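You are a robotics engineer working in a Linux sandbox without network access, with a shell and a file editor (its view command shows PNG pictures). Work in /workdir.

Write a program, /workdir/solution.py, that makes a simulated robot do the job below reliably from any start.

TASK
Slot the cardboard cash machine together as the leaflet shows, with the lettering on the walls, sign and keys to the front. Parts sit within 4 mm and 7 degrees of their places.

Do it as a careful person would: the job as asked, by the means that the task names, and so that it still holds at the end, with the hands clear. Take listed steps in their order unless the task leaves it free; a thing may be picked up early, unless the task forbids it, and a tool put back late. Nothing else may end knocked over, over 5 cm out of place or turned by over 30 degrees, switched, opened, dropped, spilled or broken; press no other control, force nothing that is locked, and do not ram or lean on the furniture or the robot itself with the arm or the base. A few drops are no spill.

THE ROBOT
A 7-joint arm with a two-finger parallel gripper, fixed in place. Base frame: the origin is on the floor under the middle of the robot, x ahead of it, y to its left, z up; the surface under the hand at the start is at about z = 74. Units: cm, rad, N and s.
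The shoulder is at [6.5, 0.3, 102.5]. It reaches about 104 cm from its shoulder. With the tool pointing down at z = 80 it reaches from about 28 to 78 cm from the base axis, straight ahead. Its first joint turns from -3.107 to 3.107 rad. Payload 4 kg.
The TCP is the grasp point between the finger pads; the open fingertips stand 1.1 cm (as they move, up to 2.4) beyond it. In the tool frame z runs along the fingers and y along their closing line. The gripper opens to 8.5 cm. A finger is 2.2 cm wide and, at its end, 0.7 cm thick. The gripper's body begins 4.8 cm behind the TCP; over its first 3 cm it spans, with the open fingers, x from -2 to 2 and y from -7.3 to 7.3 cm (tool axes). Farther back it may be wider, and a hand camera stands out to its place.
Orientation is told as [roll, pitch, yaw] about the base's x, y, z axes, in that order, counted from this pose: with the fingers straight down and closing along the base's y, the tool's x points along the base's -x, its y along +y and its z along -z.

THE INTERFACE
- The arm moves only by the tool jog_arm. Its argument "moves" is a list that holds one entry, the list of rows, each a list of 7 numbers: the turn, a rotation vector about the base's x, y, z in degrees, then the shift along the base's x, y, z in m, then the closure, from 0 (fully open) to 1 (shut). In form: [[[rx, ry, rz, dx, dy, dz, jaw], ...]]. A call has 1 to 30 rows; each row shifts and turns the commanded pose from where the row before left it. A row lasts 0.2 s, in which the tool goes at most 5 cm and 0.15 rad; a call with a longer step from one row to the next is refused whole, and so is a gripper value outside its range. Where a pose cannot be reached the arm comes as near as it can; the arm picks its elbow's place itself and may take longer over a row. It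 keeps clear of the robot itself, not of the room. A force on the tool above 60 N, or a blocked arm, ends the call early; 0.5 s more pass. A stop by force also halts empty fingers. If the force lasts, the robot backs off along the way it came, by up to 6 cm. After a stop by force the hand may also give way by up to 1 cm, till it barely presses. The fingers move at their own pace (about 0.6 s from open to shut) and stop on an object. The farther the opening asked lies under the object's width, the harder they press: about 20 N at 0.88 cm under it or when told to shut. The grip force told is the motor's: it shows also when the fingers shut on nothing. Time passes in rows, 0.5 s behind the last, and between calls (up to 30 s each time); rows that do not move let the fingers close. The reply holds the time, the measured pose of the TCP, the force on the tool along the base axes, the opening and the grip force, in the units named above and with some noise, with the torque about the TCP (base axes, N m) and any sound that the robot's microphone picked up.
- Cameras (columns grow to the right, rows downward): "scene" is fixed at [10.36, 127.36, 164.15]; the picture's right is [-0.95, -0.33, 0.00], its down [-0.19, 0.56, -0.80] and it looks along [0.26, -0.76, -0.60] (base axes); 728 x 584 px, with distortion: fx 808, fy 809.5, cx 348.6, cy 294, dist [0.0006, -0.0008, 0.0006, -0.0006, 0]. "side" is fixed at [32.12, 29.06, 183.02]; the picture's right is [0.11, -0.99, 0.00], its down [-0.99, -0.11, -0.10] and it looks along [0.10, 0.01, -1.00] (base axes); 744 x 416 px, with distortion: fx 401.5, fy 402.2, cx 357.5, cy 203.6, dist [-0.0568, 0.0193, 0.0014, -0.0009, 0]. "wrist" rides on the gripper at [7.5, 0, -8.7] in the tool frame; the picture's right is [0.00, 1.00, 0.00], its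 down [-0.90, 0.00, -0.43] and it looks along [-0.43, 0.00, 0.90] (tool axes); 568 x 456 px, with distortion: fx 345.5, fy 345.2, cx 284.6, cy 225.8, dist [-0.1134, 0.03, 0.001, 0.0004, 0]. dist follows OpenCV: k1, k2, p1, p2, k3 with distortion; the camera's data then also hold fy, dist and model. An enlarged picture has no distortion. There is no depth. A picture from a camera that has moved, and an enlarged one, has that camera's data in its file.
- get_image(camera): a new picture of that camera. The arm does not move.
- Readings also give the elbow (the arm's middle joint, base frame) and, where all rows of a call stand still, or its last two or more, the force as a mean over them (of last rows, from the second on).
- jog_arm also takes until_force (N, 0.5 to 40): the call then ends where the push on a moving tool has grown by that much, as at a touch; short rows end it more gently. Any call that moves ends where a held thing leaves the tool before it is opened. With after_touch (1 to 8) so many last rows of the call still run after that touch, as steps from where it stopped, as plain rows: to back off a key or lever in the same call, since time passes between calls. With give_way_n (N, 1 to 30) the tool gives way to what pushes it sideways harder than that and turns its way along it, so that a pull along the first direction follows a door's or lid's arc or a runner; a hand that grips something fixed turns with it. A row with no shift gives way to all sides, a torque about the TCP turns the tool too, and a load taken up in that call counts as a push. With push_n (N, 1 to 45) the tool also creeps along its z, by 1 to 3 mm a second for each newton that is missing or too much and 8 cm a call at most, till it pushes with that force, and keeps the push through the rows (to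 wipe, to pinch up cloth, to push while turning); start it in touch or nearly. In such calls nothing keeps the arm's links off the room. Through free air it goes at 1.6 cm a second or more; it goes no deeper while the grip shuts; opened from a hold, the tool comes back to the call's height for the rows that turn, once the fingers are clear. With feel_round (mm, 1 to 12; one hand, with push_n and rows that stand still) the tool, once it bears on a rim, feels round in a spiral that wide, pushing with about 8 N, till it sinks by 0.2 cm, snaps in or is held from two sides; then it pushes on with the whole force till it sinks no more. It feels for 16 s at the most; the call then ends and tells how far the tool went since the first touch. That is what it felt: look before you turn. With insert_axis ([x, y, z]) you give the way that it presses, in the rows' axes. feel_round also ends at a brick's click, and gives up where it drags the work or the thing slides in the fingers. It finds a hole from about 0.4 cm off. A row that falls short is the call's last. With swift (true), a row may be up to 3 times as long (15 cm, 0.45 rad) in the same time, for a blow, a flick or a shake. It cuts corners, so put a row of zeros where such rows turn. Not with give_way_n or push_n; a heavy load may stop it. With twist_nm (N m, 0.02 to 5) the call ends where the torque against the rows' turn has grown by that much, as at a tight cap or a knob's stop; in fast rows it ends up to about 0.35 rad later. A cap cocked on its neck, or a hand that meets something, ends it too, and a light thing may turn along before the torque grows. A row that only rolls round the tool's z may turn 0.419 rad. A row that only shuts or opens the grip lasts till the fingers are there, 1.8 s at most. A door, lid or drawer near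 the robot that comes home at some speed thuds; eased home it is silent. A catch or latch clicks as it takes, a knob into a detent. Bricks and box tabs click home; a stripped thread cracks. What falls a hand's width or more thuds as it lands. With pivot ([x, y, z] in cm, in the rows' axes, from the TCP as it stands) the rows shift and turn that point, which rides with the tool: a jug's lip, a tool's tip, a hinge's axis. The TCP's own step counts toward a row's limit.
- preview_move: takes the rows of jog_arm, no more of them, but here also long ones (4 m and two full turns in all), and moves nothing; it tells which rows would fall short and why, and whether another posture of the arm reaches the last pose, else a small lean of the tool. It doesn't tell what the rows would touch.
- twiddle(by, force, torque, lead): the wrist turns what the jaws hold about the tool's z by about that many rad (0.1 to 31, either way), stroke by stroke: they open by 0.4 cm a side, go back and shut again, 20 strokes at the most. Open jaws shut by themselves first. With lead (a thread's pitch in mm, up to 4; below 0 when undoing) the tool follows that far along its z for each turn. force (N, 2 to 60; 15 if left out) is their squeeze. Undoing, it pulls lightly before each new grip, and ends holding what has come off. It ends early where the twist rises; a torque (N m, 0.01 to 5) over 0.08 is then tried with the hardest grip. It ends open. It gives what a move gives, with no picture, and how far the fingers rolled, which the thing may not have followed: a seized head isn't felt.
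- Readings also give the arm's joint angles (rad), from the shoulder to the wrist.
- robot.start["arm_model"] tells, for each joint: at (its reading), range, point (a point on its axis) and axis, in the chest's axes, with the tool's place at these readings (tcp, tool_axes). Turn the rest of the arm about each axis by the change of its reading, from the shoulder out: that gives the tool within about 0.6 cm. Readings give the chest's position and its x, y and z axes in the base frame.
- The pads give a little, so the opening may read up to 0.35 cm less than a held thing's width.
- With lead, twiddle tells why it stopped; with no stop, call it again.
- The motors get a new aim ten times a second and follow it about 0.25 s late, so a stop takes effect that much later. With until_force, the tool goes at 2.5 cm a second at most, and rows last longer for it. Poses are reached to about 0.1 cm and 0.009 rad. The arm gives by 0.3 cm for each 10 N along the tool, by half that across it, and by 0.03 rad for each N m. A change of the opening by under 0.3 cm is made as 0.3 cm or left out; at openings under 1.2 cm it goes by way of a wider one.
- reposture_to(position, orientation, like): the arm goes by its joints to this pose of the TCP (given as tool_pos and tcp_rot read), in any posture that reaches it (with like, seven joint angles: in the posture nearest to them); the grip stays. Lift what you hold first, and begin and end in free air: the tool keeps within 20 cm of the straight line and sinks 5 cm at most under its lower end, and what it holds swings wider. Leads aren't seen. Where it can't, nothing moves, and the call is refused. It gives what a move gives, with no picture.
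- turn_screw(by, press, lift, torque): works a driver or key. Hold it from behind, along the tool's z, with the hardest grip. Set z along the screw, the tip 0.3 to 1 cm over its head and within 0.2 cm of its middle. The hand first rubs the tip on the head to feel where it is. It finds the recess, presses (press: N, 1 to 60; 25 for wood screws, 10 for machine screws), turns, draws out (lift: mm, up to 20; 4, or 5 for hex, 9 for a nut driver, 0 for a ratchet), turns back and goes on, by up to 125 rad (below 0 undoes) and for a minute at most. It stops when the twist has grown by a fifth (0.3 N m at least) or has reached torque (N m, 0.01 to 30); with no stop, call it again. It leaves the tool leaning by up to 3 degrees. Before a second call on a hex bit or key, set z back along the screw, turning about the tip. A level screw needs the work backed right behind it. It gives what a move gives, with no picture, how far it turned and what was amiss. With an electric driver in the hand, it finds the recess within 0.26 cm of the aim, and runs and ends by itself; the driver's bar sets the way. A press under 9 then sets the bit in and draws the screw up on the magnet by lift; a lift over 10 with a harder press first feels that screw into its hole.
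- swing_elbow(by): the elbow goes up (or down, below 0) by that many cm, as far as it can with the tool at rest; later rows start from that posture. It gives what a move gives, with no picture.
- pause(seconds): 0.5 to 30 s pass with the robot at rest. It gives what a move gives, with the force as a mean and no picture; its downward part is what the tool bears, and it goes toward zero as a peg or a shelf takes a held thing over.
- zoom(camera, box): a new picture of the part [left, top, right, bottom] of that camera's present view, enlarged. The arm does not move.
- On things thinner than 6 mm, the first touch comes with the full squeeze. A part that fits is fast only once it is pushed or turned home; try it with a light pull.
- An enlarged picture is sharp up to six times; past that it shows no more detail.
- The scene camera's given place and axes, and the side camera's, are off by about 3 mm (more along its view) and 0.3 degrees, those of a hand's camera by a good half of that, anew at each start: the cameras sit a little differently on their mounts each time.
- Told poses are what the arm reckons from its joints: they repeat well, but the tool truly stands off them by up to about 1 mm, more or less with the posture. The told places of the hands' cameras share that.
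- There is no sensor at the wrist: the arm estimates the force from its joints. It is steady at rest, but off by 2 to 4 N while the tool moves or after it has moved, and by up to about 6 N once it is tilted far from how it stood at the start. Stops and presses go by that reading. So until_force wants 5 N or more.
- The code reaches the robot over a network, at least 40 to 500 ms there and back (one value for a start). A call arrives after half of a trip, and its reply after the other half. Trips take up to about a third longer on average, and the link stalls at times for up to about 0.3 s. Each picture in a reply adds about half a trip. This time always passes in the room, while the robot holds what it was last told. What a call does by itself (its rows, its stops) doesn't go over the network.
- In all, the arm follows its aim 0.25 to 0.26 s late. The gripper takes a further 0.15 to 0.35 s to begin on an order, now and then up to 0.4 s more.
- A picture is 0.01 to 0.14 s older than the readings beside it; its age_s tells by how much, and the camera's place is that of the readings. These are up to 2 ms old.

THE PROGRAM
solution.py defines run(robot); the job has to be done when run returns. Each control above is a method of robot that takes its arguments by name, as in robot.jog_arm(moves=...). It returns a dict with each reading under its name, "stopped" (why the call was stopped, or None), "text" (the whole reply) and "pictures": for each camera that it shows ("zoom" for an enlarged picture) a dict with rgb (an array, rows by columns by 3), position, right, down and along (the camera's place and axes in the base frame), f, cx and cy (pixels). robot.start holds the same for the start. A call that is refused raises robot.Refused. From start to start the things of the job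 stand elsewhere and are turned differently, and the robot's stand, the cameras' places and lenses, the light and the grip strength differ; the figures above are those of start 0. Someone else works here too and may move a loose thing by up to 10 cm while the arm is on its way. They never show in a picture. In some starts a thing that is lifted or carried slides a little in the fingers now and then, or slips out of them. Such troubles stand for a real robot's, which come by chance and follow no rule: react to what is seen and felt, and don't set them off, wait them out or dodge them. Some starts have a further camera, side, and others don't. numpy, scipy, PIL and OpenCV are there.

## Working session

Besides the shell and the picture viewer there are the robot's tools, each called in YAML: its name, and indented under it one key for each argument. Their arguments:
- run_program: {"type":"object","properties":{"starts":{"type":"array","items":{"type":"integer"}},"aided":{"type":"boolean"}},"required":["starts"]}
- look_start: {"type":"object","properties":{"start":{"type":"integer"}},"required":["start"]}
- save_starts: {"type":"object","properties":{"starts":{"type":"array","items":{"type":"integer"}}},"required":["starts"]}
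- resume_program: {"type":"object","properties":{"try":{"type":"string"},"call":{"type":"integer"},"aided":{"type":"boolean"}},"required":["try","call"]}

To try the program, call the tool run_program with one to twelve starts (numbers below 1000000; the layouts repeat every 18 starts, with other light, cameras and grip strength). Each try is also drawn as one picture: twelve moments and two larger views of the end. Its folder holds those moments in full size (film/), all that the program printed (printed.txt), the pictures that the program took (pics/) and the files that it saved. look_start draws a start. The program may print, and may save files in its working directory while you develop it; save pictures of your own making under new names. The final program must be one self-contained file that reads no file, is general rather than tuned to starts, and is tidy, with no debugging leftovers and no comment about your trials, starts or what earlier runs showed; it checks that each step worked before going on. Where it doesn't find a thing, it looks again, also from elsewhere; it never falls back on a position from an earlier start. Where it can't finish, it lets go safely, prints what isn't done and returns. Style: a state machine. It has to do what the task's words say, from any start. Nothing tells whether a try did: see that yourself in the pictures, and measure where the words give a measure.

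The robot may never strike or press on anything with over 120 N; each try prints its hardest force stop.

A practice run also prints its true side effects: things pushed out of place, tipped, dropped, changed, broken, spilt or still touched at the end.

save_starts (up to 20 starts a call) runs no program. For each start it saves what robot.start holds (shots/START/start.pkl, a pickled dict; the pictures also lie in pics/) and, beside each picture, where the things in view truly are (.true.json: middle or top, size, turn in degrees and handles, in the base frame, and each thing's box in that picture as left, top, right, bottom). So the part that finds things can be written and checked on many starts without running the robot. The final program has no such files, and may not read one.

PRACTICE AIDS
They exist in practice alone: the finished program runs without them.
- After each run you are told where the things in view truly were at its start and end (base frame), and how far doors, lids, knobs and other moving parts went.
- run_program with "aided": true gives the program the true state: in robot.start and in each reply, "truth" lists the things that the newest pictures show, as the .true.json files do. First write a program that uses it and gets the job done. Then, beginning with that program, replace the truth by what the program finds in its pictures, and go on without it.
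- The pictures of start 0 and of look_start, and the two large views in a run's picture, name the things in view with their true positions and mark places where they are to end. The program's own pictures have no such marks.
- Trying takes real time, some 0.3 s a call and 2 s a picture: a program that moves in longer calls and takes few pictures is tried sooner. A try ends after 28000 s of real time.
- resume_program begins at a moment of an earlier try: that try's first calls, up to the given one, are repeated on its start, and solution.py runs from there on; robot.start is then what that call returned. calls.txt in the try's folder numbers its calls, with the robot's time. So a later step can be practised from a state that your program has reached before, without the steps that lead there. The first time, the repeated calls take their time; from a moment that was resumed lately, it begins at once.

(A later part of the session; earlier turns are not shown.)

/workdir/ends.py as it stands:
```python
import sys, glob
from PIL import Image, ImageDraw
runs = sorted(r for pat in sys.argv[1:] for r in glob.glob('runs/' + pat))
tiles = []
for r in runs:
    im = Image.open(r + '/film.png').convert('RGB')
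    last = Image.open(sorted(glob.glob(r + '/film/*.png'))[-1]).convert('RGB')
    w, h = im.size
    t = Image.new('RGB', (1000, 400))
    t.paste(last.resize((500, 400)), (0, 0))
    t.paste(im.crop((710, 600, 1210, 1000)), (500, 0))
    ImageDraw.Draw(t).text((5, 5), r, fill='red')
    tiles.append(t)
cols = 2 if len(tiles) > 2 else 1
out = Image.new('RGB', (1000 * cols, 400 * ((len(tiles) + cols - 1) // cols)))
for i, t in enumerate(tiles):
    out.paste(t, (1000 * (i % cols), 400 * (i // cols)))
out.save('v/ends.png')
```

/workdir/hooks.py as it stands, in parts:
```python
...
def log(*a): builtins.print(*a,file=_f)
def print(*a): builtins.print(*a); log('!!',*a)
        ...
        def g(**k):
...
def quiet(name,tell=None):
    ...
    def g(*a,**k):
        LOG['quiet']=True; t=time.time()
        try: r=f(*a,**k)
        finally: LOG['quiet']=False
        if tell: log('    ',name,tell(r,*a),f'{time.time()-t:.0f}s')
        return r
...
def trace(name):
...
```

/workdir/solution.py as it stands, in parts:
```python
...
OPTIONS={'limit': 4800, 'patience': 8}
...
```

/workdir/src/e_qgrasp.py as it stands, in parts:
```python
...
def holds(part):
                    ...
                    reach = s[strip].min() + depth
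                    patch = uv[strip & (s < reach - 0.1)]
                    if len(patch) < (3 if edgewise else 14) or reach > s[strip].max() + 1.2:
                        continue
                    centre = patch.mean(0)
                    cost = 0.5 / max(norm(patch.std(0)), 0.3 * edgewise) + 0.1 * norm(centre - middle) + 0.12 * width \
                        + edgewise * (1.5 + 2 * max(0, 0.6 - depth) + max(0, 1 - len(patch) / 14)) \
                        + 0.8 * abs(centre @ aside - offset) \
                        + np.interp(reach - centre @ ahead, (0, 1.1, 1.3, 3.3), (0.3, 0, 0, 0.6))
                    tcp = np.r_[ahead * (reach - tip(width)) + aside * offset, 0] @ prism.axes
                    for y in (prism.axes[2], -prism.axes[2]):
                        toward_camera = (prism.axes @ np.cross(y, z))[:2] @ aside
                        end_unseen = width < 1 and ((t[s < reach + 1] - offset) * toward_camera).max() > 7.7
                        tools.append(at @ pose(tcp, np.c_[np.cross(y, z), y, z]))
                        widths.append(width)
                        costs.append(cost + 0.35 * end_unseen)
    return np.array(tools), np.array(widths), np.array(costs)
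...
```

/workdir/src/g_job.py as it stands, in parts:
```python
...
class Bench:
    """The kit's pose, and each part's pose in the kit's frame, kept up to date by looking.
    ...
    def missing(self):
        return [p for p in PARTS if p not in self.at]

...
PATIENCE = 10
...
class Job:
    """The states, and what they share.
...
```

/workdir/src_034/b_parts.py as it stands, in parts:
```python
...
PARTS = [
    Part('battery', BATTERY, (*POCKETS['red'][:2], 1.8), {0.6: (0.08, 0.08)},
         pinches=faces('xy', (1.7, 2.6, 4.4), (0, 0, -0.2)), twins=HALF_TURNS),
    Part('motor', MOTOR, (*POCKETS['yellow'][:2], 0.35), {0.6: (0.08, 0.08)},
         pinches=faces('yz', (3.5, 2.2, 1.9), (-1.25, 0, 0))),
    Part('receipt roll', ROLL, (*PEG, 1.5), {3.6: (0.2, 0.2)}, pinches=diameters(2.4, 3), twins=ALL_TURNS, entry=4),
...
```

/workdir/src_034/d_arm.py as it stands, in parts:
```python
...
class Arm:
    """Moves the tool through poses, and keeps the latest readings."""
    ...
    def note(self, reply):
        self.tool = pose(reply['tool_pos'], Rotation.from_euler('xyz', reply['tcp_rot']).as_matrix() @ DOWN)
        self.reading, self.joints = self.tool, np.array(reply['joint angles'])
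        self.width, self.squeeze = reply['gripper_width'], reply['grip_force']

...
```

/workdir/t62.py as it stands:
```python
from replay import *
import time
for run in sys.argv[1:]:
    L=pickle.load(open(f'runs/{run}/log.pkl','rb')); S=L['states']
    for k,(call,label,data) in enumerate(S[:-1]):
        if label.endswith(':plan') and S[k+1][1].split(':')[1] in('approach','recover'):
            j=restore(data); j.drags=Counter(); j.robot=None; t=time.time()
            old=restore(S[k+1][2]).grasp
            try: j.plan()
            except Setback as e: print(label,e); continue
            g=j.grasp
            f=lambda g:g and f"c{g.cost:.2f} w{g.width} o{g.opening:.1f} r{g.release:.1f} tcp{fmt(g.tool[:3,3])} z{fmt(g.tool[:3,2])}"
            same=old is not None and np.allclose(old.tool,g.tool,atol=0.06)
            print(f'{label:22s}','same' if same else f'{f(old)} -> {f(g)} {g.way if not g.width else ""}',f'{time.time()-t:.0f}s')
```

```bash
cd /workdir; export OMP_NUM_THREADS=1; sed -i 's/(0, 1.1, 1.3, 3.3), (0.3, 0, 0, 0.6))/(0, 1.1, 1.3, 3.3), (0.5, 0, 0, 0.6))/' src/e_qgrasp.py; cat > tail4.py <<'EOF'

T2=dict(plan=None,armed=None,dropped=set(),failed=set())
def scenario(self):
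    if T2['plan'] is None:
        rng=T2['rng']=np.random.default_rng(int(abs(self.bench.kit[:2,3]).sum()*1e5)%100000)
        names=[p.name for p in PARTS if p.name!='back wall']
        w=np.array([{'card':2.5,'roof':2,'motor':1.5,'key block':2,'money':1.5,'deck':1.5,'sign':1.3}.get(n,.7) for n in names])
        T2['plan']=[str(n) for n in rng.choice(names,OPTIONS.get('drops',6),replace=False,p=w/w.sum())]
        T2['drag']=[n for n in T2['plan'] if rng.random()<OPTIONS.get('drag',0)/100]
        print('scenario',T2['plan'],'drag',T2['drag'])
    return T2['plan']
Bench.missing=lambda self:[p for p in PARTS if p not in self.at and p not in T2['failed']]
def choose(self):
    scenario(self)
    for p in PARTS:
        if self.setbacks[p]>=PATIENCE and p not in T2['failed'] or any(h in [f.name for f in T2['failed']] for h in p.hosts):
            if p not in T2['failed']: print('GIVEN UP',p.name)
            T2['failed'].add(p)
    left=[p for p in PARTS if p not in self.bench.fitted and p not in T2['failed']]
    if not left: return self.finish if self.inspected else self.inspect
    self.part,self.grasp=left[0],None
    return self.scan if self.bench.missing() else self.plan
Job.choose=choose; trace('choose')
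_carry=Job.carry; _move=Arm.move
def carry(self):
    if self.part.name in scenario(self) and self.part not in T2['dropped']:
        T2['dropped'].add(self.part); T2['armed']=T2['rng'].uniform(.05,.99)
    return _carry(self)
def move(self,*poses,stride=4.6,**o):
    if T2['armed'] and len(poses)>3:
        rows=self.rows(poses,stride,.145); k=int(T2['armed']*len(rows)); log('   DROP at',round(T2['armed'],2)); T2['armed']=None
        rows=[list(r) for r in rows[:k+1]]
        for r in rows[-2:]: r[6]=max(0,1-(self.width+1.2)/8.55)
        if len(rows)>30: self.robot.jog_arm(moves=[rows[:-10]]); rows=rows[-10:]
        self.robot.jog_arm(moves=[rows]); self.note(self.robot.pause(seconds=1)); self.squeeze=0
        return False
    return _move(self,*poses,stride=stride,**o)
Job.carry=carry; Arm.move=move
_fitting,_regrasp=Job.fitting,Job.regrasp
def forced(self): return self.part in T2['dropped'] and self.part.name in T2['drag'] and not self.drags[self.part] and self.setbacks[self.part]<3
Job.fitting=lambda self,h:None if forced(self) else _fitting(self,h)
Job.regrasp=lambda self,h:None if forced(self) else _regrasp(self,h)
quiet('choose_drag',lambda g,*a:g and f"way {g.way} tcp{g.tool[:3,3]}")
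EOF
python build.py dev limit=4500 patience=8 tail=tail4.py drops=5 drag=25; python t62.py 034_start128| grep -v same
```

```text
2558 lines
back roller:plan       c1.06 w1.8 o2.8 r2.9 tcp[ 0.00  0.00  1.77] z[ 0.00 -0.00 -1.00] -> c1.06 w1.8 o4.0 r2.9 tcp[ 0.00  0.00  1.32] z[ 0.00 -0.00 -1.00]  1s
front roller:plan      c1.06 w1.8 o2.8 r2.9 tcp[ 0.00  0.00  1.77] z[ 0.00 -0.00 -1.00] -> c1.06 w1.8 o4.0 r2.9 tcp[ 0.00  0.00  1.32] z[ 0.00 -0.00 -1.00]  1s
right side wall:plan   c1.39 w0.6 o1.6 r1.7 tcp[ 0.67  0.00  0.96] z[ 0.26  0.00 -0.97] -> c1.39 w0.6 o1.6 r1.7 tcp[ 1.12  0.00 -0.10] z[ 0.50  0.00 -0.87]  3s
roof:plan              c2.99 w5.8 o6.8 r6.9 tcp[ 0.00 -0.04  1.23] z[ 0.00 -0.00 -1.00] -> c2.99 w5.8 o6.8 r6.9 tcp[ 0.00 -0.04  0.78] z[ 0.00 -0.00 -1.00]  1s
```

run_program:
  starts: [136,137,138,139,140,141,142,143,144,145,146,147]

```text
start 136: the program did not end by itself; ended at 754 s after 371 calls; force stops 0; side effects: none; picture: runs/035_start136/film.png
truly, at the start (base frame, cm): yellow motor middle [42.1, 16.0, 75.3], turned 88.0 degrees; red battery middle [45.0, -6.9, 77.2], turned 159.0 degrees; card sleeve middle [50.7, 0.5, 77.5], turned -76.0 degrees; white receipt roll middle [49.3, 17.6, 76.3], turned -90.0 degrees; roller bearer middle [50.0, 58.5, 77.4], turned 0.0 degrees; roller bearer middle [50.0, 54.3, 77.4], turned 0.0 degrees; note roller middle [47.0, 46.5, 76.3], turned 0.0 degrees; note roller middle [52.0, 46.5, 76.3], turned 0.0 degrees; play money bundle middle [52.0, 36.9, 75.4], turned 0.0 degrees; side wall middle [53.0, 67.5, 82.9], turned 0.0 degrees; side wall middle [53.0, 63.0, 82.9], turned 0.0 degrees; front wall middle [65.0, 0.0, 77.8], turned -90.0 degrees; back wall middle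 [75.0, 0.0, 81.8], turned -90.0 degrees; screen panel middle [70.0, 0.0, 78.8], turned -90.0 degrees; deck panel middle [70.9, 57.5, 77.0], turned -90.0 degrees; key block middle [44.7, 6.7, 75.4], turned -37.0 degrees
truly, at the end (base frame, cm): yellow motor middle [62.3, 26.0, 76.9], turned 0.0 degrees; red battery middle [69.6, 25.1, 78.4], turned -89.0 degrees; card sleeve middle [47.4, 18.7, 77.5], turned 135.0 degrees; white receipt roll middle [69.9, 32.1, 78.1], turned 175.0 degrees; roller bearer middle [50.0, 58.5, 77.4], turned 0.0 degrees; roller bearer middle [50.0, 54.3, 77.4], turned 0.0 degrees; note roller middle [47.0, 46.5, 76.3], turned 0.0 degrees; note roller middle [52.0, 46.5, 76.3], turned 0.0 degrees; play money bundle middle [52.0, 36.9, 75.4], turned 0.0 degrees; side wall middle [53.0, 67.5, 82.9], turned 0.0 degrees; side wall middle [53.0, 63.0, 82.9], turned 0.0 degrees; front wall middle [65.0, 0.0, 77.8], turned -90.0 degrees; back wall middle [75.0, 0.0, 81.8], turned -90.0 degrees; screen panel middle [70.0, 0.0, 78.8], turned -90.0 degrees; deck panel middle [70.9, 57.5, 77.0], turned -90.0 degrees; key block middle [44.7, 6.7, 75.4], turned -37.0 degrees
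scenario ['key block', 'sign', 'right bearer', 'roof', 'card sleeve'] drag ['card sleeve']
card sleeve: it has slipped out of the fingers
card sleeve: it has slid too far in the fingers
card sleeve: the card sleeve is not where it was
card sleeve: it has been shifted
card sleeve: it has slid too far in the fingers
card sleeve: the card sleeve is not where it was

start 137: the program ran to its end; ended at 1407 s after 820 calls; force stops 0; side effects: none; picture: runs/035_start137/film.png
truly, at the start (base frame, cm): yellow motor middle [38.1, -5.1, 75.7], turned 59.0 degrees; red battery middle [41.8, 23.9, 77.2], turned 10.0 degrees; card sleeve middle [48.1, -8.1, 77.3], turned -3.0 degrees; white receipt roll middle [37.2, 7.2, 75.5], turned -6.0 degrees; roller bearer middle [45.0, 63.5, 77.4], turned 0.0 degrees; roller bearer middle [45.0, 59.3, 77.4], turned 0.0 degrees; note roller middle [42.0, 51.5, 76.3], turned 0.0 degrees; note roller middle [47.0, 51.5, 76.3], turned 0.0 degrees; play money bundle middle [43.4, 41.1, 75.4], turned 171.0 degrees; side wall middle [48.0, 72.5, 82.9], turned 0.0 degrees; side wall middle [48.0, 68.0, 82.9], turned 0.0 degrees; front wall middle [60.0, 5.0, 77.8], turned -90.0 degrees; back wall middle [70.0, 5.0, 81.8], turned -90.0 degrees; screen panel middle [65.0, 5.0, 78.8], turned -90.0 degrees; deck panel middle [65.9, 62.5, 77.0], turned -90.0 degrees; key block middle [44.0, 29.5, 75.4], turned -90.0 degrees
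truly, at the end (base frame, cm): yellow motor middle [57.3, 30.9, 76.9], turned 0.0 degrees; red battery middle [64.5, 30.0, 78.4], turned -90.0 degrees; card sleeve middle [57.3, 27.7, 78.7], turned 90.0 degrees; white receipt roll middle [64.8, 36.9, 78.1], turned -80.0 degrees; roller bearer middle [57.9, 40.8, 78.0], turned 0.0 degrees; roller bearer middle [57.9, 33.6, 78.0], turned 0.0 degrees; note roller middle [60.1, 37.2, 79.0], turned 0.0 degrees; note roller middle [55.7, 37.3, 79.0], turned -180.0 degrees; play money bundle middle [58.0, 37.1, 80.5], turned 90.0 degrees; side wall middle [60.1, 42.5, 83.5], turned 0.0 degrees; side wall middle [60.1, 26.2, 83.5], turned 0.0 degrees; front wall middle [55.9, 22.9, 84.0], turned -90.0 degrees; back wall middle [70.0, 5.0, 81.8], turned -90.0 degrees; screen panel middle [65.0, 5.0, 78.8], turned -90.0 degrees; deck panel middle [65.9, 62.5, 77.0], turned -90.0 degrees; key block middle [44.0, 29.5, 75.4], turned -90.0 degrees
scenario ['back roller', 'left bearer', 'front wall', 'roof', 'front roller'] drag ['left bearer']
left bearer: it has slipped out of the fingers
back roller: it has slipped out of the fingers
front roller: it has slipped out of the fingers
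front wall: it has slipped out of the fingers
front wall: a side wall leans
right side wall: it does not sit in its place
right side wall: it does not sit in its place
right side wall: it does not sit in its place
front wall: it has slid too far in the fingers
front wall: a side wall leans
right side wall: it does not sit in its place
right side wall: it does not sit in its place
right side wall: it does not sit in its place
front wall: a side wall leans
right side wall: it does not sit in its place
right side wall: it does not sit in its place
GIVEN UP right side wall
GIVEN UP front wall
GIVEN UP back wall
GIVEN UP screen
GIVEN UP deck
GIVEN UP card
GIVEN UP key block
GIVEN UP roof
GIVEN UP sign
fitted 10 sim 1407.4 real 3326

start 138: the program did not end by itself; ended at 580 s after 262 calls; force stops 0; side effects: none; picture: runs/035_start138/film.png
truly, at the start (base frame, cm): yellow motor middle [37.7, 5.9, 75.7], turned 166.0 degrees; red battery middle [33.7, -12.1, 77.2], turned -139.0 degrees; card sleeve middle [38.8, -17.8, 77.5], turned 108.0 degrees; white receipt roll middle [39.9, 25.2, 76.3], turned -39.0 degrees; roller bearer middle [40.0, 48.5, 77.4], turned 0.0 degrees; roller bearer middle [40.0, 44.3, 77.4], turned 0.0 degrees; note roller middle [37.0, 36.5, 76.3], turned 0.0 degrees; note roller middle [42.0, 36.5, 76.3], turned 0.0 degrees; play money bundle middle [33.0, 23.7, 75.3], turned -2.0 degrees; side wall middle [43.0, 57.5, 82.9], turned 0.0 degrees; side wall middle [43.0, 53.0, 82.9], turned 0.0 degrees; front wall middle [55.0, -10.0, 77.8], turned -90.0 degrees; back wall middle [65.0, -10.0, 81.8], turned -90.0 degrees; screen panel middle [60.0, -10.0, 78.8], turned -90.0 degrees; deck panel middle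 [60.8, 47.5, 77.0], turned -90.0 degrees; key block middle [34.7, -7.1, 75.4], turned 180.0 degrees
truly, at the end (base frame, cm): yellow motor middle [52.2, 15.9, 76.9], turned 0.0 degrees; red battery middle [59.6, 15.1, 78.4], turned 91.0 degrees; card sleeve middle [52.2, 12.7, 78.7], turned 90.0 degrees; white receipt roll middle [59.8, 22.1, 78.1], turned -75.0 degrees; roller bearer middle [52.9, 25.8, 78.7], turned 0.0 degrees; roller bearer middle [52.9, 18.6, 78.0], turned 0.0 degrees; note roller middle [37.0, 36.5, 76.3], turned 0.0 degrees; note roller middle [42.0, 36.5, 76.3], turned 0.0 degrees; play money bundle middle [33.0, 23.7, 75.3], turned -2.0 degrees; side wall middle [43.0, 57.5, 82.9], turned 0.0 degrees; side wall middle [43.0, 53.0, 82.9], turned 0.0 degrees; front wall middle [55.0, -10.0, 77.8], turned -90.0 degrees; back wall middle [65.0, -10.0, 81.8], turned -90.0 degrees; screen panel middle [60.0, -10.0, 78.8], turned -90.0 degrees; deck panel middle [60.8, 47.5, 77.0], turned -90.0 degrees; key block middle [34.7, -7.1, 75.4], turned 180.0 degrees
scenario ['left side wall', 'roof', 'money', 'left bearer', 'card sleeve'] drag ['roof']
card sleeve: it has slipped out of the fingers
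card sleeve: it has been shifted
left bearer: it has slipped out of the fingers

start 139: the program ran to its end; ended at 1832 s after 946 calls; force stops 0; side effects: none; picture: runs/035_start139/film.png
truly, at the start (base frame, cm): yellow motor middle [49.3, -13.4, 75.7], turned 1.0 degrees; red battery middle [47.6, 23.5, 77.2], turned 117.0 degrees; card sleeve middle [49.5, -2.5, 77.5], turned -90.0 degrees; white receipt roll middle [40.6, 38.9, 75.1], turned 83.0 degrees; roller bearer middle [50.0, 53.5, 77.4], turned 0.0 degrees; roller bearer middle [50.0, 49.3, 77.4], turned 0.0 degrees; note roller middle [47.0, 41.5, 76.3], turned 0.0 degrees; note roller middle [52.0, 41.5, 76.3], turned 0.0 degrees; play money bundle middle [47.0, 29.6, 75.4], turned -78.0 degrees; side wall middle [53.0, 62.5, 82.9], turned 0.0 degrees; side wall middle [53.0, 58.0, 82.9], turned 0.0 degrees; front wall middle [65.0, -5.0, 77.8], turned -90.0 degrees; back wall middle [75.0, -5.0, 81.8], turned -90.0 degrees; screen panel middle [70.0, -5.0, 78.8], turned -90.0 degrees; deck panel middle [70.8, 52.5, 77.0], turned -90.0 degrees; key block middle [46.1, 14.7, 75.4], turned 163.0 degrees
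truly, at the end (base frame, cm): yellow motor middle [62.3, 21.0, 76.9], turned 0.0 degrees; red battery middle [69.6, 20.1, 78.4], turned 90.0 degrees; card sleeve middle [62.3, 17.7, 78.7], turned -90.0 degrees; white receipt roll middle [69.8, 27.1, 78.1], turned -22.0 degrees; roller bearer middle [62.9, 30.9, 78.0], turned 0.0 degrees; roller bearer middle [62.9, 23.7, 78.0], turned 0.0 degrees; note roller middle [65.1, 27.4, 79.0], turned 179.0 degrees; note roller middle [60.7, 27.5, 79.0], turned 180.0 degrees; play money bundle middle [63.0, 27.3, 80.5], turned -90.0 degrees; side wall middle [65.1, 32.5, 83.5], turned 0.0 degrees; side wall middle [65.0, 15.6, 83.5], turned 0.0 degrees; front wall middle [58.4, 24.1, 79.6], turned -90.0 degrees; back wall middle [71.7, 24.1, 83.6], turned -90.0 degrees; screen panel middle [68.0, 24.1, 86.6], turned -90.0 degrees; deck panel middle [61.8, 24.3, 85.2], turned -91.0 degrees; key block middle [61.9, 24.7, 85.0], turned -91.0 degrees
scenario ['roof', 'card', 'right bearer', 'money', 'key block'] drag []
receipt roll: it has slipped out of the fingers
right bearer: it has slipped out of the fingers
money: it has slipped out of the fingers
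screen: it does not sit in its place
screen: it does not sit in its place
card: it has slipped out of the fingers
card: the hand met something on its way in
card: it has slipped out of the fingers
key block: it has slipped out of the fingers
roof: it has slipped out of the fingers
roof: the arm was stopped on its way
roof: it does not go in
right side wall: it is no longer in its place
right side wall: the roof is not where it was
deck: it is no longer in its place
key block: it is no longer in its place
right side wall: the fingers did not close on it as they should
deck: it has been shifted
fitted 15 sim 1830.8 real 4502

start 140: the program ran to its end; ended at 1385 s after 747 calls; force stops 0; side effects: none; picture: runs/035_start140/film.png
truly, at the start (base frame, cm): yellow motor middle [17.2, -50.6, 75.7], turned -15.0 degrees; red battery middle [21.7, -38.0, 76.4], turned 49.0 degrees; card sleeve middle [11.4, -56.1, 77.5], turned -143.0 degrees; white receipt roll middle [21.4, -47.0, 76.3], turned 167.0 degrees; roller bearer middle [59.0, -11.7, 77.4], turned -45.0 degrees; roller bearer middle [56.1, -14.6, 77.4], turned -45.0 degrees; note roller middle [48.4, -18.0, 76.3], turned -45.0 degrees; note roller middle [52.0, -21.6, 76.3], turned -45.0 degrees; play money bundle middle [39.5, -26.3, 75.4], turned -22.0 degrees; side wall middle [67.5, -7.4, 82.9], turned -45.0 degrees; side wall middle [64.3, -10.6, 82.9], turned -45.0 degrees; front wall middle [28.3, -63.6, 77.8], turned -135.0 degrees; back wall middle [35.3, -70.7, 81.8], turned -135.0 degrees; screen panel middle [31.8, -67.2, 78.8], turned -135.0 degrees; deck panel middle [73.1, -27.1, 77.0], turned -135.0 degrees; key block middle [34.3, -35.0, 75.4], turned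 -135.0 degrees
truly, at the end (base frame, cm): yellow motor middle [44.7, -43.4, 76.9], turned -44.0 degrees; red battery middle [49.1, -49.2, 78.4], turned 45.0 degrees; card sleeve middle [42.5, -45.7, 78.7], turned -135.0 degrees; white receipt roll middle [54.3, -44.4, 78.1], turned -133.0 degrees; roller bearer middle [52.1, -36.8, 78.0], turned -45.0 degrees; roller bearer middle [47.0, -41.9, 78.0], turned -45.0 degrees; note roller middle [51.1, -41.0, 79.0], turned 135.0 degrees; note roller middle [48.0, -37.8, 79.0], turned 135.0 degrees; play money bundle middle [49.8, -39.5, 80.5], turned -135.0 degrees; side wall middle [54.9, -37.2, 83.5], turned -45.0 degrees; side wall middle [42.8, -49.2, 83.5], turned -45.0 degrees; front wall middle [44.2, -38.6, 79.6], turned -135.0 degrees; back wall middle [53.6, -47.9, 83.6], turned -135.0 degrees; screen panel middle [50.9, -45.3, 86.6], turned -135.0 degrees; deck panel middle [46.7, -41.0, 83.6], turned -135.0 degrees; key block middle [47.2, -40.8, 83.5], turned -135.0 degrees
scenario ['card', 'key block', 'back roller', 'battery', 'deck'] drag ['back roller', 'battery']
battery: it has slipped out of the fingers
receipt roll: it has slipped out of the fingers
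back roller: it has slipped out of the fingers
deck: it has slipped out of the fingers
card: it has slipped out of the fingers
key block: it has slipped out of the fingers
fitted 19 sim 1385.1 real 3113

start 141: the program ran to its end; ended at 1690 s after 848 calls; force stops 0; side effects: none; picture: runs/035_start141/film.png
truly, at the start (base frame, cm): yellow motor middle [42.4, 6.0, 75.7], turned 134.0 degrees; red battery middle [41.8, -16.6, 77.2], turned 121.0 degrees; card sleeve middle [39.4, -5.9, 77.5], turned 128.0 degrees; white receipt roll middle [35.1, 12.4, 75.1], turned -79.0 degrees; roller bearer middle [45.0, 48.5, 77.4], turned 0.0 degrees; roller bearer middle [45.0, 44.3, 77.4], turned 0.0 degrees; note roller middle [42.0, 36.5, 76.3], turned 0.0 degrees; note roller middle [47.0, 36.5, 76.3], turned 0.0 degrees; play money bundle middle [40.1, 24.2, 75.4], turned -151.0 degrees; side wall middle [48.0, 57.5, 82.9], turned 0.0 degrees; side wall middle [48.0, 53.0, 82.9], turned 0.0 degrees; front wall middle [60.0, -10.0, 77.8], turned -90.0 degrees; back wall middle [70.0, -10.0, 81.8], turned -90.0 degrees; screen panel middle [65.0, -10.0, 78.8], turned -90.0 degrees; deck panel middle [65.8, 47.5, 77.0], turned -90.0 degrees; key block middle [44.0, 14.5, 75.4], turned -90.0 degrees
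truly, at the end (base frame, cm): yellow motor middle [57.1, 15.9, 76.9], turned 0.0 degrees; red battery middle [64.5, 15.0, 78.4], turned 90.0 degrees; card sleeve middle [57.2, 12.7, 78.7], turned 90.0 degrees; white receipt roll middle [64.8, 22.1, 78.1], turned -160.0 degrees; roller bearer middle [57.8, 25.8, 78.0], turned 0.0 degrees; roller bearer middle [57.8, 18.6, 78.0], turned 0.0 degrees; note roller middle [60.0, 22.1, 79.0], turned 0.0 degrees; note roller middle [55.6, 22.1, 79.0], turned -180.0 degrees; play money bundle middle [57.9, 22.2, 80.5], turned -90.0 degrees; side wall middle [60.0, 27.5, 83.5], turned 0.0 degrees; side wall middle [60.0, 10.5, 83.5], turned 0.0 degrees; front wall middle [53.5, 19.0, 79.6], turned -90.0 degrees; back wall middle [66.6, 18.9, 83.6], turned -90.0 degrees; screen panel middle [63.1, 19.0, 86.6], turned -90.0 degrees; deck panel middle [56.9, 18.9, 83.6], turned -90.0 degrees; key block middle [57.0, 19.3, 83.5], turned -89.0 degrees
scenario ['back roller', 'deck', 'receipt roll', 'money', 'front wall'] drag ['money', 'front wall']
receipt roll: it has slipped out of the fingers
receipt roll: the receipt roll is not where it was
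back roller: it has slipped out of the fingers
money: it has slipped out of the fingers
front wall: it has slipped out of the fingers
front wall: it has been shifted
front wall: it has slid too far in the fingers
deck: it has slipped out of the fingers
fitted 19 sim 1690.3 real 4069

start 142: the program ran to its end; ended at 1867 s after 974 calls; force stops 0; side effects: none; picture: runs/035_start142/film.png
truly, at the start (base frame, cm): yellow motor middle [44.2, -14.5, 75.7], turned -35.0 degrees; red battery middle [44.5, 18.2, 77.2], turned 100.0 degrees; card sleeve middle [45.9, -2.6, 77.5], turned -147.0 degrees; white receipt roll middle [45.5, 12.0, 76.3], turned -64.0 degrees; roller bearer middle [50.0, 53.5, 77.4], turned 0.0 degrees; roller bearer middle [50.0, 49.3, 77.4], turned 0.0 degrees; note roller middle [47.0, 41.5, 76.3], turned 0.0 degrees; note roller middle [52.0, 41.5, 76.3], turned 0.0 degrees; play money bundle middle [46.6, 28.5, 75.4], turned 50.0 degrees; side wall middle [53.0, 62.5, 82.9], turned 0.0 degrees; side wall middle [53.0, 58.0, 82.9], turned 0.0 degrees; front wall middle [65.0, -5.0, 77.8], turned -90.0 degrees; back wall middle [75.0, -5.0, 81.8], turned -90.0 degrees; screen panel middle [70.0, -5.0, 78.8], turned -90.0 degrees; deck panel middle [70.8, 52.5, 77.0], turned -90.0 degrees; key block middle [49.0, 19.5, 75.4], turned -90.0 degrees
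truly, at the end (base frame, cm): yellow motor middle [62.2, 21.0, 76.9], turned 0.0 degrees; red battery middle [69.4, 20.1, 78.4], turned -90.0 degrees; card sleeve middle [62.1, 17.7, 78.7], turned -90.0 degrees; white receipt roll middle [69.7, 27.1, 78.1], turned -139.0 degrees; roller bearer middle [62.8, 30.9, 78.0], turned 0.0 degrees; roller bearer middle [62.8, 23.7, 78.0], turned 0.0 degrees; note roller middle [64.9, 27.3, 79.0], turned 0.0 degrees; note roller middle [60.6, 27.4, 79.0], turned 0.0 degrees; play money bundle middle [59.1, 26.6, 80.6], turned 90.0 degrees; side wall middle [64.9, 32.5, 83.5], turned 0.0 degrees; side wall middle [64.9, 15.5, 83.5], turned 0.0 degrees; front wall middle [58.2, 24.0, 79.6], turned -90.0 degrees; back wall middle [71.4, 24.0, 83.6], turned -90.0 degrees; screen panel middle [67.9, 24.0, 86.6], turned -90.0 degrees; deck panel middle [70.1, 52.4, 77.0], turned -94.0 degrees; key block middle [49.0, 19.5, 75.4], turned -90.0 degrees
scenario ['right side wall', 'motor', 'card', 'left side wall', 'money'] drag ['left side wall']
motor: it has slipped out of the fingers
receipt roll: the receipt roll is not where it was
money: it has slipped out of the fingers
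right side wall: it has slipped out of the fingers
left side wall: it has been shifted
left side wall: it has slipped out of the fingers
deck: it does not go in
deck: the deck is not where it was
deck: it does not go in
deck: the deck is not where it was
money: it is no longer in its place
money: the money is not where it was
money: the money is not where it was
fitted 13 sim 1867.2 real 4645

start 143: the program ran to its end; ended at 2016 s after 935 calls; force stops 0; side effects: none; picture: runs/035_start143/film.png
truly, at the start (base frame, cm): yellow motor middle [42.5, 5.0, 75.5], turned -155.0 degrees; red battery middle [45.6, -3.2, 77.2], turned 20.0 degrees; card sleeve middle [52.2, -7.6, 77.5], turned 167.0 degrees; white receipt roll middle [52.0, -19.1, 76.3], turned 151.0 degrees; roller bearer middle [50.0, 48.5, 77.4], turned 0.0 degrees; roller bearer middle [50.0, 44.3, 77.4], turned 0.0 degrees; note roller middle [47.0, 36.5, 76.3], turned 0.0 degrees; note roller middle [52.0, 36.5, 76.3], turned 0.0 degrees; play money bundle middle [47.3, 23.1, 75.4], turned -1.0 degrees; side wall middle [53.0, 57.5, 82.9], turned 0.0 degrees; side wall middle [53.0, 53.0, 82.9], turned 0.0 degrees; front wall middle [65.0, -10.0, 77.8], turned -90.0 degrees; back wall middle [75.0, -10.0, 81.8], turned -90.0 degrees; screen panel middle [70.0, -10.0, 78.8], turned -90.0 degrees; deck panel middle [70.8, 47.5, 77.0], turned -90.0 degrees; key block middle [49.0, 14.5, 75.4], turned -90.0 degrees
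truly, at the end (base frame, cm): yellow motor middle [62.3, 16.0, 76.9], turned 0.0 degrees; red battery middle [69.6, 15.0, 78.4], turned -90.0 degrees; card sleeve middle [62.3, 12.6, 78.7], turned -90.0 degrees; white receipt roll middle [69.9, 21.9, 78.1], turned 53.0 degrees; roller bearer middle [62.8, 25.8, 78.0], turned 0.0 degrees; roller bearer middle [62.9, 18.6, 78.0], turned 0.0 degrees; note roller middle [65.1, 22.2, 79.0], turned -179.0 degrees; note roller middle [60.7, 22.3, 79.0], turned -179.0 degrees; play money bundle middle [63.0, 22.2, 80.5], turned -90.0 degrees; side wall middle [65.1, 27.5, 83.5], turned 0.0 degrees; side wall middle [65.1, 10.5, 83.5], turned 0.0 degrees; front wall middle [62.3, -11.7, 76.7], turned -90.0 degrees; back wall middle [71.7, 19.0, 83.6], turned -90.0 degrees; screen panel middle [68.1, 19.0, 86.6], turned -90.0 degrees; deck panel middle [61.9, 18.9, 83.6], turned -90.0 degrees; key block middle [62.1, 19.4, 83.5], turned -90.0 degrees
scenario ['card', 'deck', 'motor', 'receipt roll', 'front wall'] drag ['card', 'deck']
motor: it has slipped out of the fingers
receipt roll: it has slipped out of the fingers
receipt roll: the receipt roll is not where it was
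front wall: it has slipped out of the fingers
front wall: the fingers did not close on it as they should
GIVEN UP front wall
deck: it has slipped out of the fingers
card: it has slipped out of the fingers
card: the card is not where it was
roof: the roof is not where it was
roof: the roof is not where it was
roof: the roof is not where it was
fitted 16 sim 2015.6 real 4524

start 144: the program ran to its end; ended at 2043 s after 847 calls; force stops 0; side effects: none; picture: runs/035_start144/film.png
truly, at the start (base frame, cm): yellow motor middle [34.4, 25.8, 75.7], turned 2.0 degrees; red battery middle [34.0, -4.7, 77.2], turned -123.0 degrees; card sleeve middle [34.4, 4.8, 77.5], turned 61.0 degrees; white receipt roll middle [34.0, 9.9, 76.3], turned -178.0 degrees; roller bearer middle [40.0, 58.5, 77.4], turned 0.0 degrees; roller bearer middle [40.0, 54.3, 77.4], turned 0.0 degrees; note roller middle [37.0, 46.5, 76.3], turned 0.0 degrees; note roller middle [42.0, 46.5, 76.3], turned 0.0 degrees; play money bundle middle [36.6, 33.0, 75.4], turned 117.0 degrees; side wall middle [43.0, 67.5, 82.9], turned 0.0 degrees; side wall middle [43.0, 63.0, 82.9], turned 0.0 degrees; front wall middle [55.0, 0.0, 77.8], turned -90.0 degrees; back wall middle [65.0, 0.0, 81.8], turned -90.0 degrees; screen panel middle [60.0, 0.0, 78.8], turned -90.0 degrees; deck panel middle [60.8, 57.5, 77.0], turned -90.0 degrees; key block middle [33.3, 18.5, 75.4], turned -102.0 degrees
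truly, at the end (base frame, cm): yellow motor middle [52.2, 26.0, 76.9], turned 0.0 degrees; red battery middle [59.5, 24.9, 78.4], turned 90.0 degrees; card sleeve middle [52.1, 22.7, 78.7], turned 90.0 degrees; white receipt roll middle [59.8, 32.1, 78.1], turned -148.0 degrees; roller bearer middle [52.8, 35.8, 78.0], turned 0.0 degrees; roller bearer middle [52.8, 28.6, 78.0], turned 0.0 degrees; note roller middle [55.1, 32.2, 79.0], turned 0.0 degrees; note roller middle [50.7, 32.3, 79.0], turned 180.0 degrees; play money bundle middle [53.0, 32.2, 80.5], turned -90.0 degrees; side wall middle [55.0, 37.5, 83.5], turned 0.0 degrees; side wall middle [55.0, 20.5, 83.5], turned 0.0 degrees; front wall middle [48.4, 29.0, 79.6], turned -90.0 degrees; back wall middle [61.6, 29.0, 83.6], turned -90.0 degrees; screen panel middle [58.0, 29.0, 86.6], turned -90.0 degrees; deck panel middle [49.6, 48.0, 78.9], turned -94.0 degrees; key block middle [33.1, 18.5, 75.3], turned -101.0 degrees
scenario ['key block', 'deck', 'back roller', 'battery', 'roof'] drag ['key block']
battery: it has slipped out of the fingers
back roller: it has slipped out of the fingers
deck: it has slipped out of the fingers
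GIVEN UP deck
GIVEN UP card
GIVEN UP key block
roof: it has slipped out of the fingers
sign: the sign is not where it was
sign: it is nowhere to be seen
sign: it is nowhere to be seen
sign: it is nowhere to be seen
fitted 15 sim 2043.1 real 4522

start 145: the program ran to its end; ended at 1903 s after 758 calls; force stops 0; side effects: cm front is still touched; picture: runs/035_start145/film.png
truly, at the start (base frame, cm): yellow motor middle [37.4, 16.1, 75.7], turned 36.0 degrees; red battery middle [41.9, -16.4, 74.8], turned 25.0 degrees; card sleeve middle [39.5, 2.5, 77.5], turned -90.0 degrees; white receipt roll middle [36.6, 7.9, 76.3], turned 62.0 degrees; roller bearer middle [40.0, 58.5, 77.4], turned 0.0 degrees; roller bearer middle [40.0, 54.3, 77.4], turned 0.0 degrees; note roller middle [37.0, 46.5, 76.3], turned 0.0 degrees; note roller middle [42.0, 46.5, 76.3], turned 0.0 degrees; play money bundle middle [36.8, 36.2, 75.4], turned -88.0 degrees; side wall middle [43.0, 67.5, 82.9], turned 0.0 degrees; side wall middle [43.0, 63.0, 82.9], turned 0.0 degrees; front wall middle [55.0, 0.0, 77.8], turned -90.0 degrees; back wall middle [65.0, 0.0, 81.8], turned -90.0 degrees; screen panel middle [60.0, 0.0, 78.8], turned -90.0 degrees; deck panel middle [60.8, 57.5, 77.0], turned -90.0 degrees; key block middle [35.2, 26.3, 75.4], turned 167.0 degrees
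truly, at the end (base frame, cm): yellow motor middle [52.2, 26.0, 76.9], turned 0.0 degrees; red battery middle [59.6, 25.1, 78.4], turned 90.0 degrees; card sleeve middle [52.2, 22.8, 78.7], turned -90.0 degrees; white receipt roll middle [59.9, 32.0, 78.1], turned -147.0 degrees; roller bearer middle [52.9, 35.9, 78.0], turned -1.0 degrees; roller bearer middle [52.8, 28.8, 78.0], turned 0.0 degrees; note roller middle [55.0, 32.4, 79.0], turned 2.0 degrees; note roller middle [50.7, 32.4, 79.0], turned 179.0 degrees; play money bundle middle [46.9, 33.4, 77.2], turned -97.0 degrees; side wall middle [55.1, 38.1, 83.5], turned 0.0 degrees; side wall middle [54.9, 21.0, 83.5], turned 0.0 degrees; front wall middle [48.3, 29.3, 81.2], turned -90.0 degrees; back wall middle [65.0, 0.1, 81.8], turned -90.0 degrees; screen panel middle [60.0, 0.1, 78.8], turned -90.0 degrees; deck panel middle [60.9, 57.6, 77.0], turned -90.0 degrees; key block middle [35.2, 26.4, 75.4], turned 167.0 degrees
scenario ['money', 'deck', 'back roller', 'right bearer', 'key block'] drag ['right bearer']
battery: the battery is not where it was
right bearer: the rows must be a list of 1 to 30 entries
back roller: it has slipped out of the fingers
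money: it has slipped out of the fingers
GIVEN UP money
front wall: a side wall leans
front wall: it does not sit in its place
fitted 10 sim 1902.4 real 4676

start 146: the program ran to its end; ended at 1333 s after 671 calls; force stops 0; side effects: none; picture: runs/035_start146/film.png
truly, at the start (base frame, cm): yellow motor middle [34.2, 6.4, 75.7], turned 127.0 degrees; red battery middle [42.3, -13.2, 77.2], turned -66.0 degrees; card sleeve middle [39.8, 0.0, 77.5], turned -96.0 degrees; white receipt roll middle [32.3, -10.7, 75.5], turned 140.0 degrees; roller bearer middle [40.0, 53.5, 77.4], turned 0.0 degrees; roller bearer middle [40.0, 49.3, 77.4], turned 0.0 degrees; note roller middle [37.0, 41.5, 76.3], turned 0.0 degrees; note roller middle [42.0, 41.5, 76.3], turned 0.0 degrees; play money bundle middle [34.9, 31.5, 75.4], turned 72.0 degrees; side wall middle [43.0, 62.5, 82.9], turned 0.0 degrees; side wall middle [43.0, 58.0, 82.9], turned 0.0 degrees; front wall middle [55.0, -5.0, 77.8], turned -90.0 degrees; back wall middle [65.0, -5.0, 81.8], turned -90.0 degrees; screen panel middle [60.0, -5.0, 78.8], turned -90.0 degrees; deck panel middle [60.8, 52.5, 77.0], turned -90.0 degrees; key block middle [39.0, 19.5, 75.4], turned -90.0 degrees
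truly, at the end (base frame, cm): yellow motor middle [52.3, 21.0, 76.9], turned 0.0 degrees; red battery middle [59.5, 20.1, 78.4], turned 91.0 degrees; card sleeve middle [52.3, 17.8, 78.7], turned -90.0 degrees; white receipt roll middle [59.8, 27.2, 78.1], turned -123.0 degrees; roller bearer middle [52.8, 30.9, 78.0], turned 0.0 degrees; roller bearer middle [52.8, 23.6, 78.0], turned 0.0 degrees; note roller middle [55.0, 27.4, 79.0], turned -178.0 degrees; note roller middle [50.7, 27.5, 79.0], turned -178.0 degrees; play money bundle middle [53.1, 27.2, 80.5], turned -90.0 degrees; side wall middle [55.1, 32.6, 83.5], turned 0.0 degrees; side wall middle [55.0, 15.6, 83.5], turned 0.0 degrees; front wall middle [48.4, 24.1, 79.6], turned -90.0 degrees; back wall middle [61.6, 24.1, 83.6], turned -90.0 degrees; screen panel middle [58.1, 24.1, 86.6], turned -90.0 degrees; deck panel middle [51.9, 24.1, 83.6], turned -90.0 degrees; key block middle [52.1, 24.6, 83.5], turned -90.0 degrees
scenario ['money', 'sign', 'left bearer', 'screen', 'left side wall'] drag ['left side wall']
left bearer: it has slipped out of the fingers
left bearer: the left bearer is not where it was
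money: it has slipped out of the fingers
left side wall: it has slipped out of the fingers
screen: it has slipped out of the fingers
sign: it has slipped out of the fingers
fitted 19 sim 1332.6 real 2860

start 147: the program ran to its end; ended at 1798 s after 928 calls; force stops 0; side effects: none; picture: runs/035_start147/film.png
truly, at the start (base frame, cm): yellow motor middle [32.8, -1.0, 75.6], turned -131.0 degrees; red battery middle [39.8, -3.9, 77.2], turned 39.0 degrees; card sleeve middle [35.5, -13.9, 77.5], turned -146.0 degrees; white receipt roll middle [36.8, 15.9, 76.3], turned -84.0 degrees; roller bearer middle [40.0, 53.5, 77.4], turned 0.0 degrees; roller bearer middle [40.0, 49.3, 77.4], turned 0.0 degrees; note roller middle [37.0, 41.5, 76.3], turned 0.0 degrees; note roller middle [42.0, 41.5, 76.3], turned 0.0 degrees; play money bundle middle [38.7, 29.5, 75.4], turned 0.0 degrees; side wall middle [43.0, 62.5, 82.9], turned 0.0 degrees; side wall middle [43.0, 58.0, 82.9], turned 0.0 degrees; front wall middle [55.0, -5.0, 77.8], turned -90.0 degrees; back wall middle [65.0, -5.0, 81.8], turned -90.0 degrees; screen panel middle [60.0, -5.0, 78.8], turned -90.0 degrees; deck panel middle [60.8, 52.5, 77.0], turned -90.0 degrees; key block middle [37.2, 20.9, 75.4], turned 2.0 degrees
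truly, at the end (base frame, cm): yellow motor middle [52.2, 21.8, 77.2], turned 0.0 degrees; red battery middle [59.5, 20.0, 78.0], turned -90.0 degrees; card sleeve middle [52.2, 18.5, 78.8], turned -90.0 degrees; white receipt roll middle [59.9, 27.7, 78.5], turned 88.0 degrees; roller bearer middle [52.8, 31.7, 78.5], turned 0.0 degrees; roller bearer middle [52.8, 24.4, 78.3], turned 0.0 degrees; note roller middle [55.0, 27.9, 79.4], turned 157.0 degrees; note roller middle [50.6, 28.2, 79.4], turned 20.0 degrees; play money bundle middle [53.0, 28.4, 80.9], turned -94.0 degrees; side wall middle [55.0, 33.2, 84.1], turned 0.0 degrees; side wall middle [55.1, 16.2, 83.6], turned 0.0 degrees; front wall middle [48.5, 24.9, 79.9], turned -90.0 degrees; back wall middle [61.6, 24.7, 83.9], turned -90.0 degrees; screen panel middle [58.1, 24.6, 86.9], turned -90.0 degrees; deck panel middle [51.8, 24.8, 84.0], turned -90.0 degrees; key block middle [52.0, 25.3, 83.8], turned -90.0 degrees
scenario ['roof', 'battery', 'right side wall', 'card', 'card sleeve'] drag []
battery: it has slipped out of the fingers
battery: it has been shifted
card sleeve: it has slipped out of the fingers
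card sleeve: the card sleeve is not where it was
back roller: it does not sit in its place
right side wall: it has slipped out of the fingers
card: it has been shifted
card: it has slipped out of the fingers
card: it is nowhere to be seen
card: it has been shifted
card: the fingers did not close on it as they should
card: it has been shifted
GIVEN UP card
roof: it has slipped out of the fingers
fitted 16 sim 1798.0 real 4501
```

```bash
cd /workdir; for s in 136 138; do echo "#### $s"; ls runs/035_start$s; cat runs/035_start$s/printed.txt | tail -5; tail -12 runs/035_start$s/dev.txt | cut -c1-200; tail -3 runs/035_start$s/calls.txt | cut -c1-200; grep -o "mem [0-9]*" runs/035_start$s/dev.txt | tail -1; done; for d in runs/035_*; do grep -o "mem [0-9]*" $d/dev.txt | tail -1; done
```

```text
#### 136
calls.txt
dev.txt
film
film.png
log.pkl
pics
printed.txt
solution.py
card sleeve: it has slid too far in the fingers
card sleeve: the card sleeve is not where it was
card sleeve: it has been shifted
card sleeve: it has slid too far in the fingers
card sleeve: the card sleeve is not where it was
   337 jog 7 t 695.0 [64.26, -0.95, 108.76] F [0.5, -0.6, 1.5] w 8.51 0.0 2s 
   340 jog 8 t 698.1 [61.92, 16.3, 108.83] F [0.7, -0.2, -0.4] w 8.51 0.1 2s 
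   343 jog 6 t 700.7 [60.21, 32.53, 108.71] F [-0.8, 0.3, 0.9] w 8.51 0.0 2s 
   346 jog 6 t 703.4 [57.47, 46.51, 108.05] F [0.3, -0.7, -0.4] w 8.51 0.1 2s 
   349 jog 5 t 706.0 [54.34, 58.19, 105.64] F [-0.3, 0.3, 0.7] w 8.51 0.1 2s 
     find card sleeve 20 None [(0.91, -17.3, -10.1, 0.5), (0.9, -17.3, -10.1, 0.5), (0.86, -17.5, -10.3, 0.9)] 164s
   353 jog 8 t 739.5 [37.3, 60.45, 107.04] F [-0.1, 1.0, 0.6] w 8.51 0.0 3s 
   357 jog 6 t 742.5 [40.98, 50.99, 108.75] F [0.0, 0.4, 0.3] w 8.51 0.1 2s 
   360 jog 6 t 745.0 [42.29, 35.09, 108.7] F [0.7, -0.1, -0.1] w 8.51 0.0 2s 
   363 jog 7 t 747.9 [42.2, 17.0, 108.75] F [0.8, 1.0, 0.1] w 8.51 0.0 2s 
   366 jog 7 t 750.7 [42.24, -0.92, 108.71] F [1.1, 2.1, -0.1] w 8.51 0.0 2s 
   369 jog 7 t 753.6 [42.28, -18.95, 108.62] F [0.9, 1.5, 0.2] w 8.51 0.2 2s 
369 753.6 s jog_arm
370 753.8 s get_image
371 754.2 s zoom
mem 436
#### 138
calls.txt
dev.txt
film
film.png
log.pkl
pics
printed.txt
solution.py
scenario ['left side wall', 'roof', 'money', 'left bearer', 'card sleeve'] drag ['roof']
card sleeve: it has slipped out of the fingers
card sleeve: it has been shifted
left bearer: it has slipped out of the fingers
   227 jog 9 t 511.1 [36.92, 26.98, 96.01] F [-0.1, 0.1, 2.5] w 8.49 0.1 q [0.7, 0.3, 0.0, 1.7, -0.0, 1.1, -0.7] 3s 
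   231 jog 5 t 514.9 [36.96, 14.47, 96.02] F [-0.1, 1.2, -0.7] w 8.49 0.1 2s 
   234 jog 6 t 518.2 [36.9, 1.94, 96.05] F [1.2, 1.3, -0.2] w 8.49 0.0 2s 
   237 jog 5 t 521.3 [37.03, -10.61, 95.97] F [0.8, 1.5, 0.5] w 8.49 0.0 2s 
   240 jog 6 t 524.6 [36.92, -23.01, 96.07] F [-1.2, -0.2, -0.4] w 8.49 0.0 2s 
     find left bearer 12 None [(0.83, -1.0, 14.1, 1.2), (0.79, -1.8, 6.8, 1.7), (0.79, -1.3, 14.8, 2.0)] 74s
   244 jog 10 t 559.3 [54.2, -28.96, 108.63] F [-2.7, -0.2, -0.8] w 8.49 0.1 q [-0.4, 0.6, 0.5, 0.8, -0.3, 1.7, 0.7] 4s 
   248 jog 7 t 563.6 [54.13, -11.01, 108.65] F [0.1, -0.9, -0.6] w 8.49 0.1 2s 
   251 jog 8 t 567.4 [54.08, 7.03, 108.63] F [-0.6, -1.3, -2.7] w 8.49 0.0 3s 
   254 jog 8 t 571.5 [54.03, 24.98, 108.63] F [-0.1, -0.6, -0.8] w 8.49 0.0 2s 
   257 jog 7 t 575.2 [52.41, 41.35, 108.71] F [-1.2, -0.2, -1.0] w 8.49 0.2 2s 
   260 jog 6 t 578.4 [48.43, 53.42, 107.87] F [-1.9, 0.5, 0.8] w 8.49 0.0 2s 
260 578.4 s jog_arm
261 578.8 s get_image
262 579.5 s zoom
mem 431
mem 436
mem 443
mem 431
mem 870
mem 811
mem 861
mem 862
mem 508
mem 949
mem 408
mem 436
mem 1011
```

```bash
cd /workdir; python ends.py '035*'
```

```text
(no output)
```

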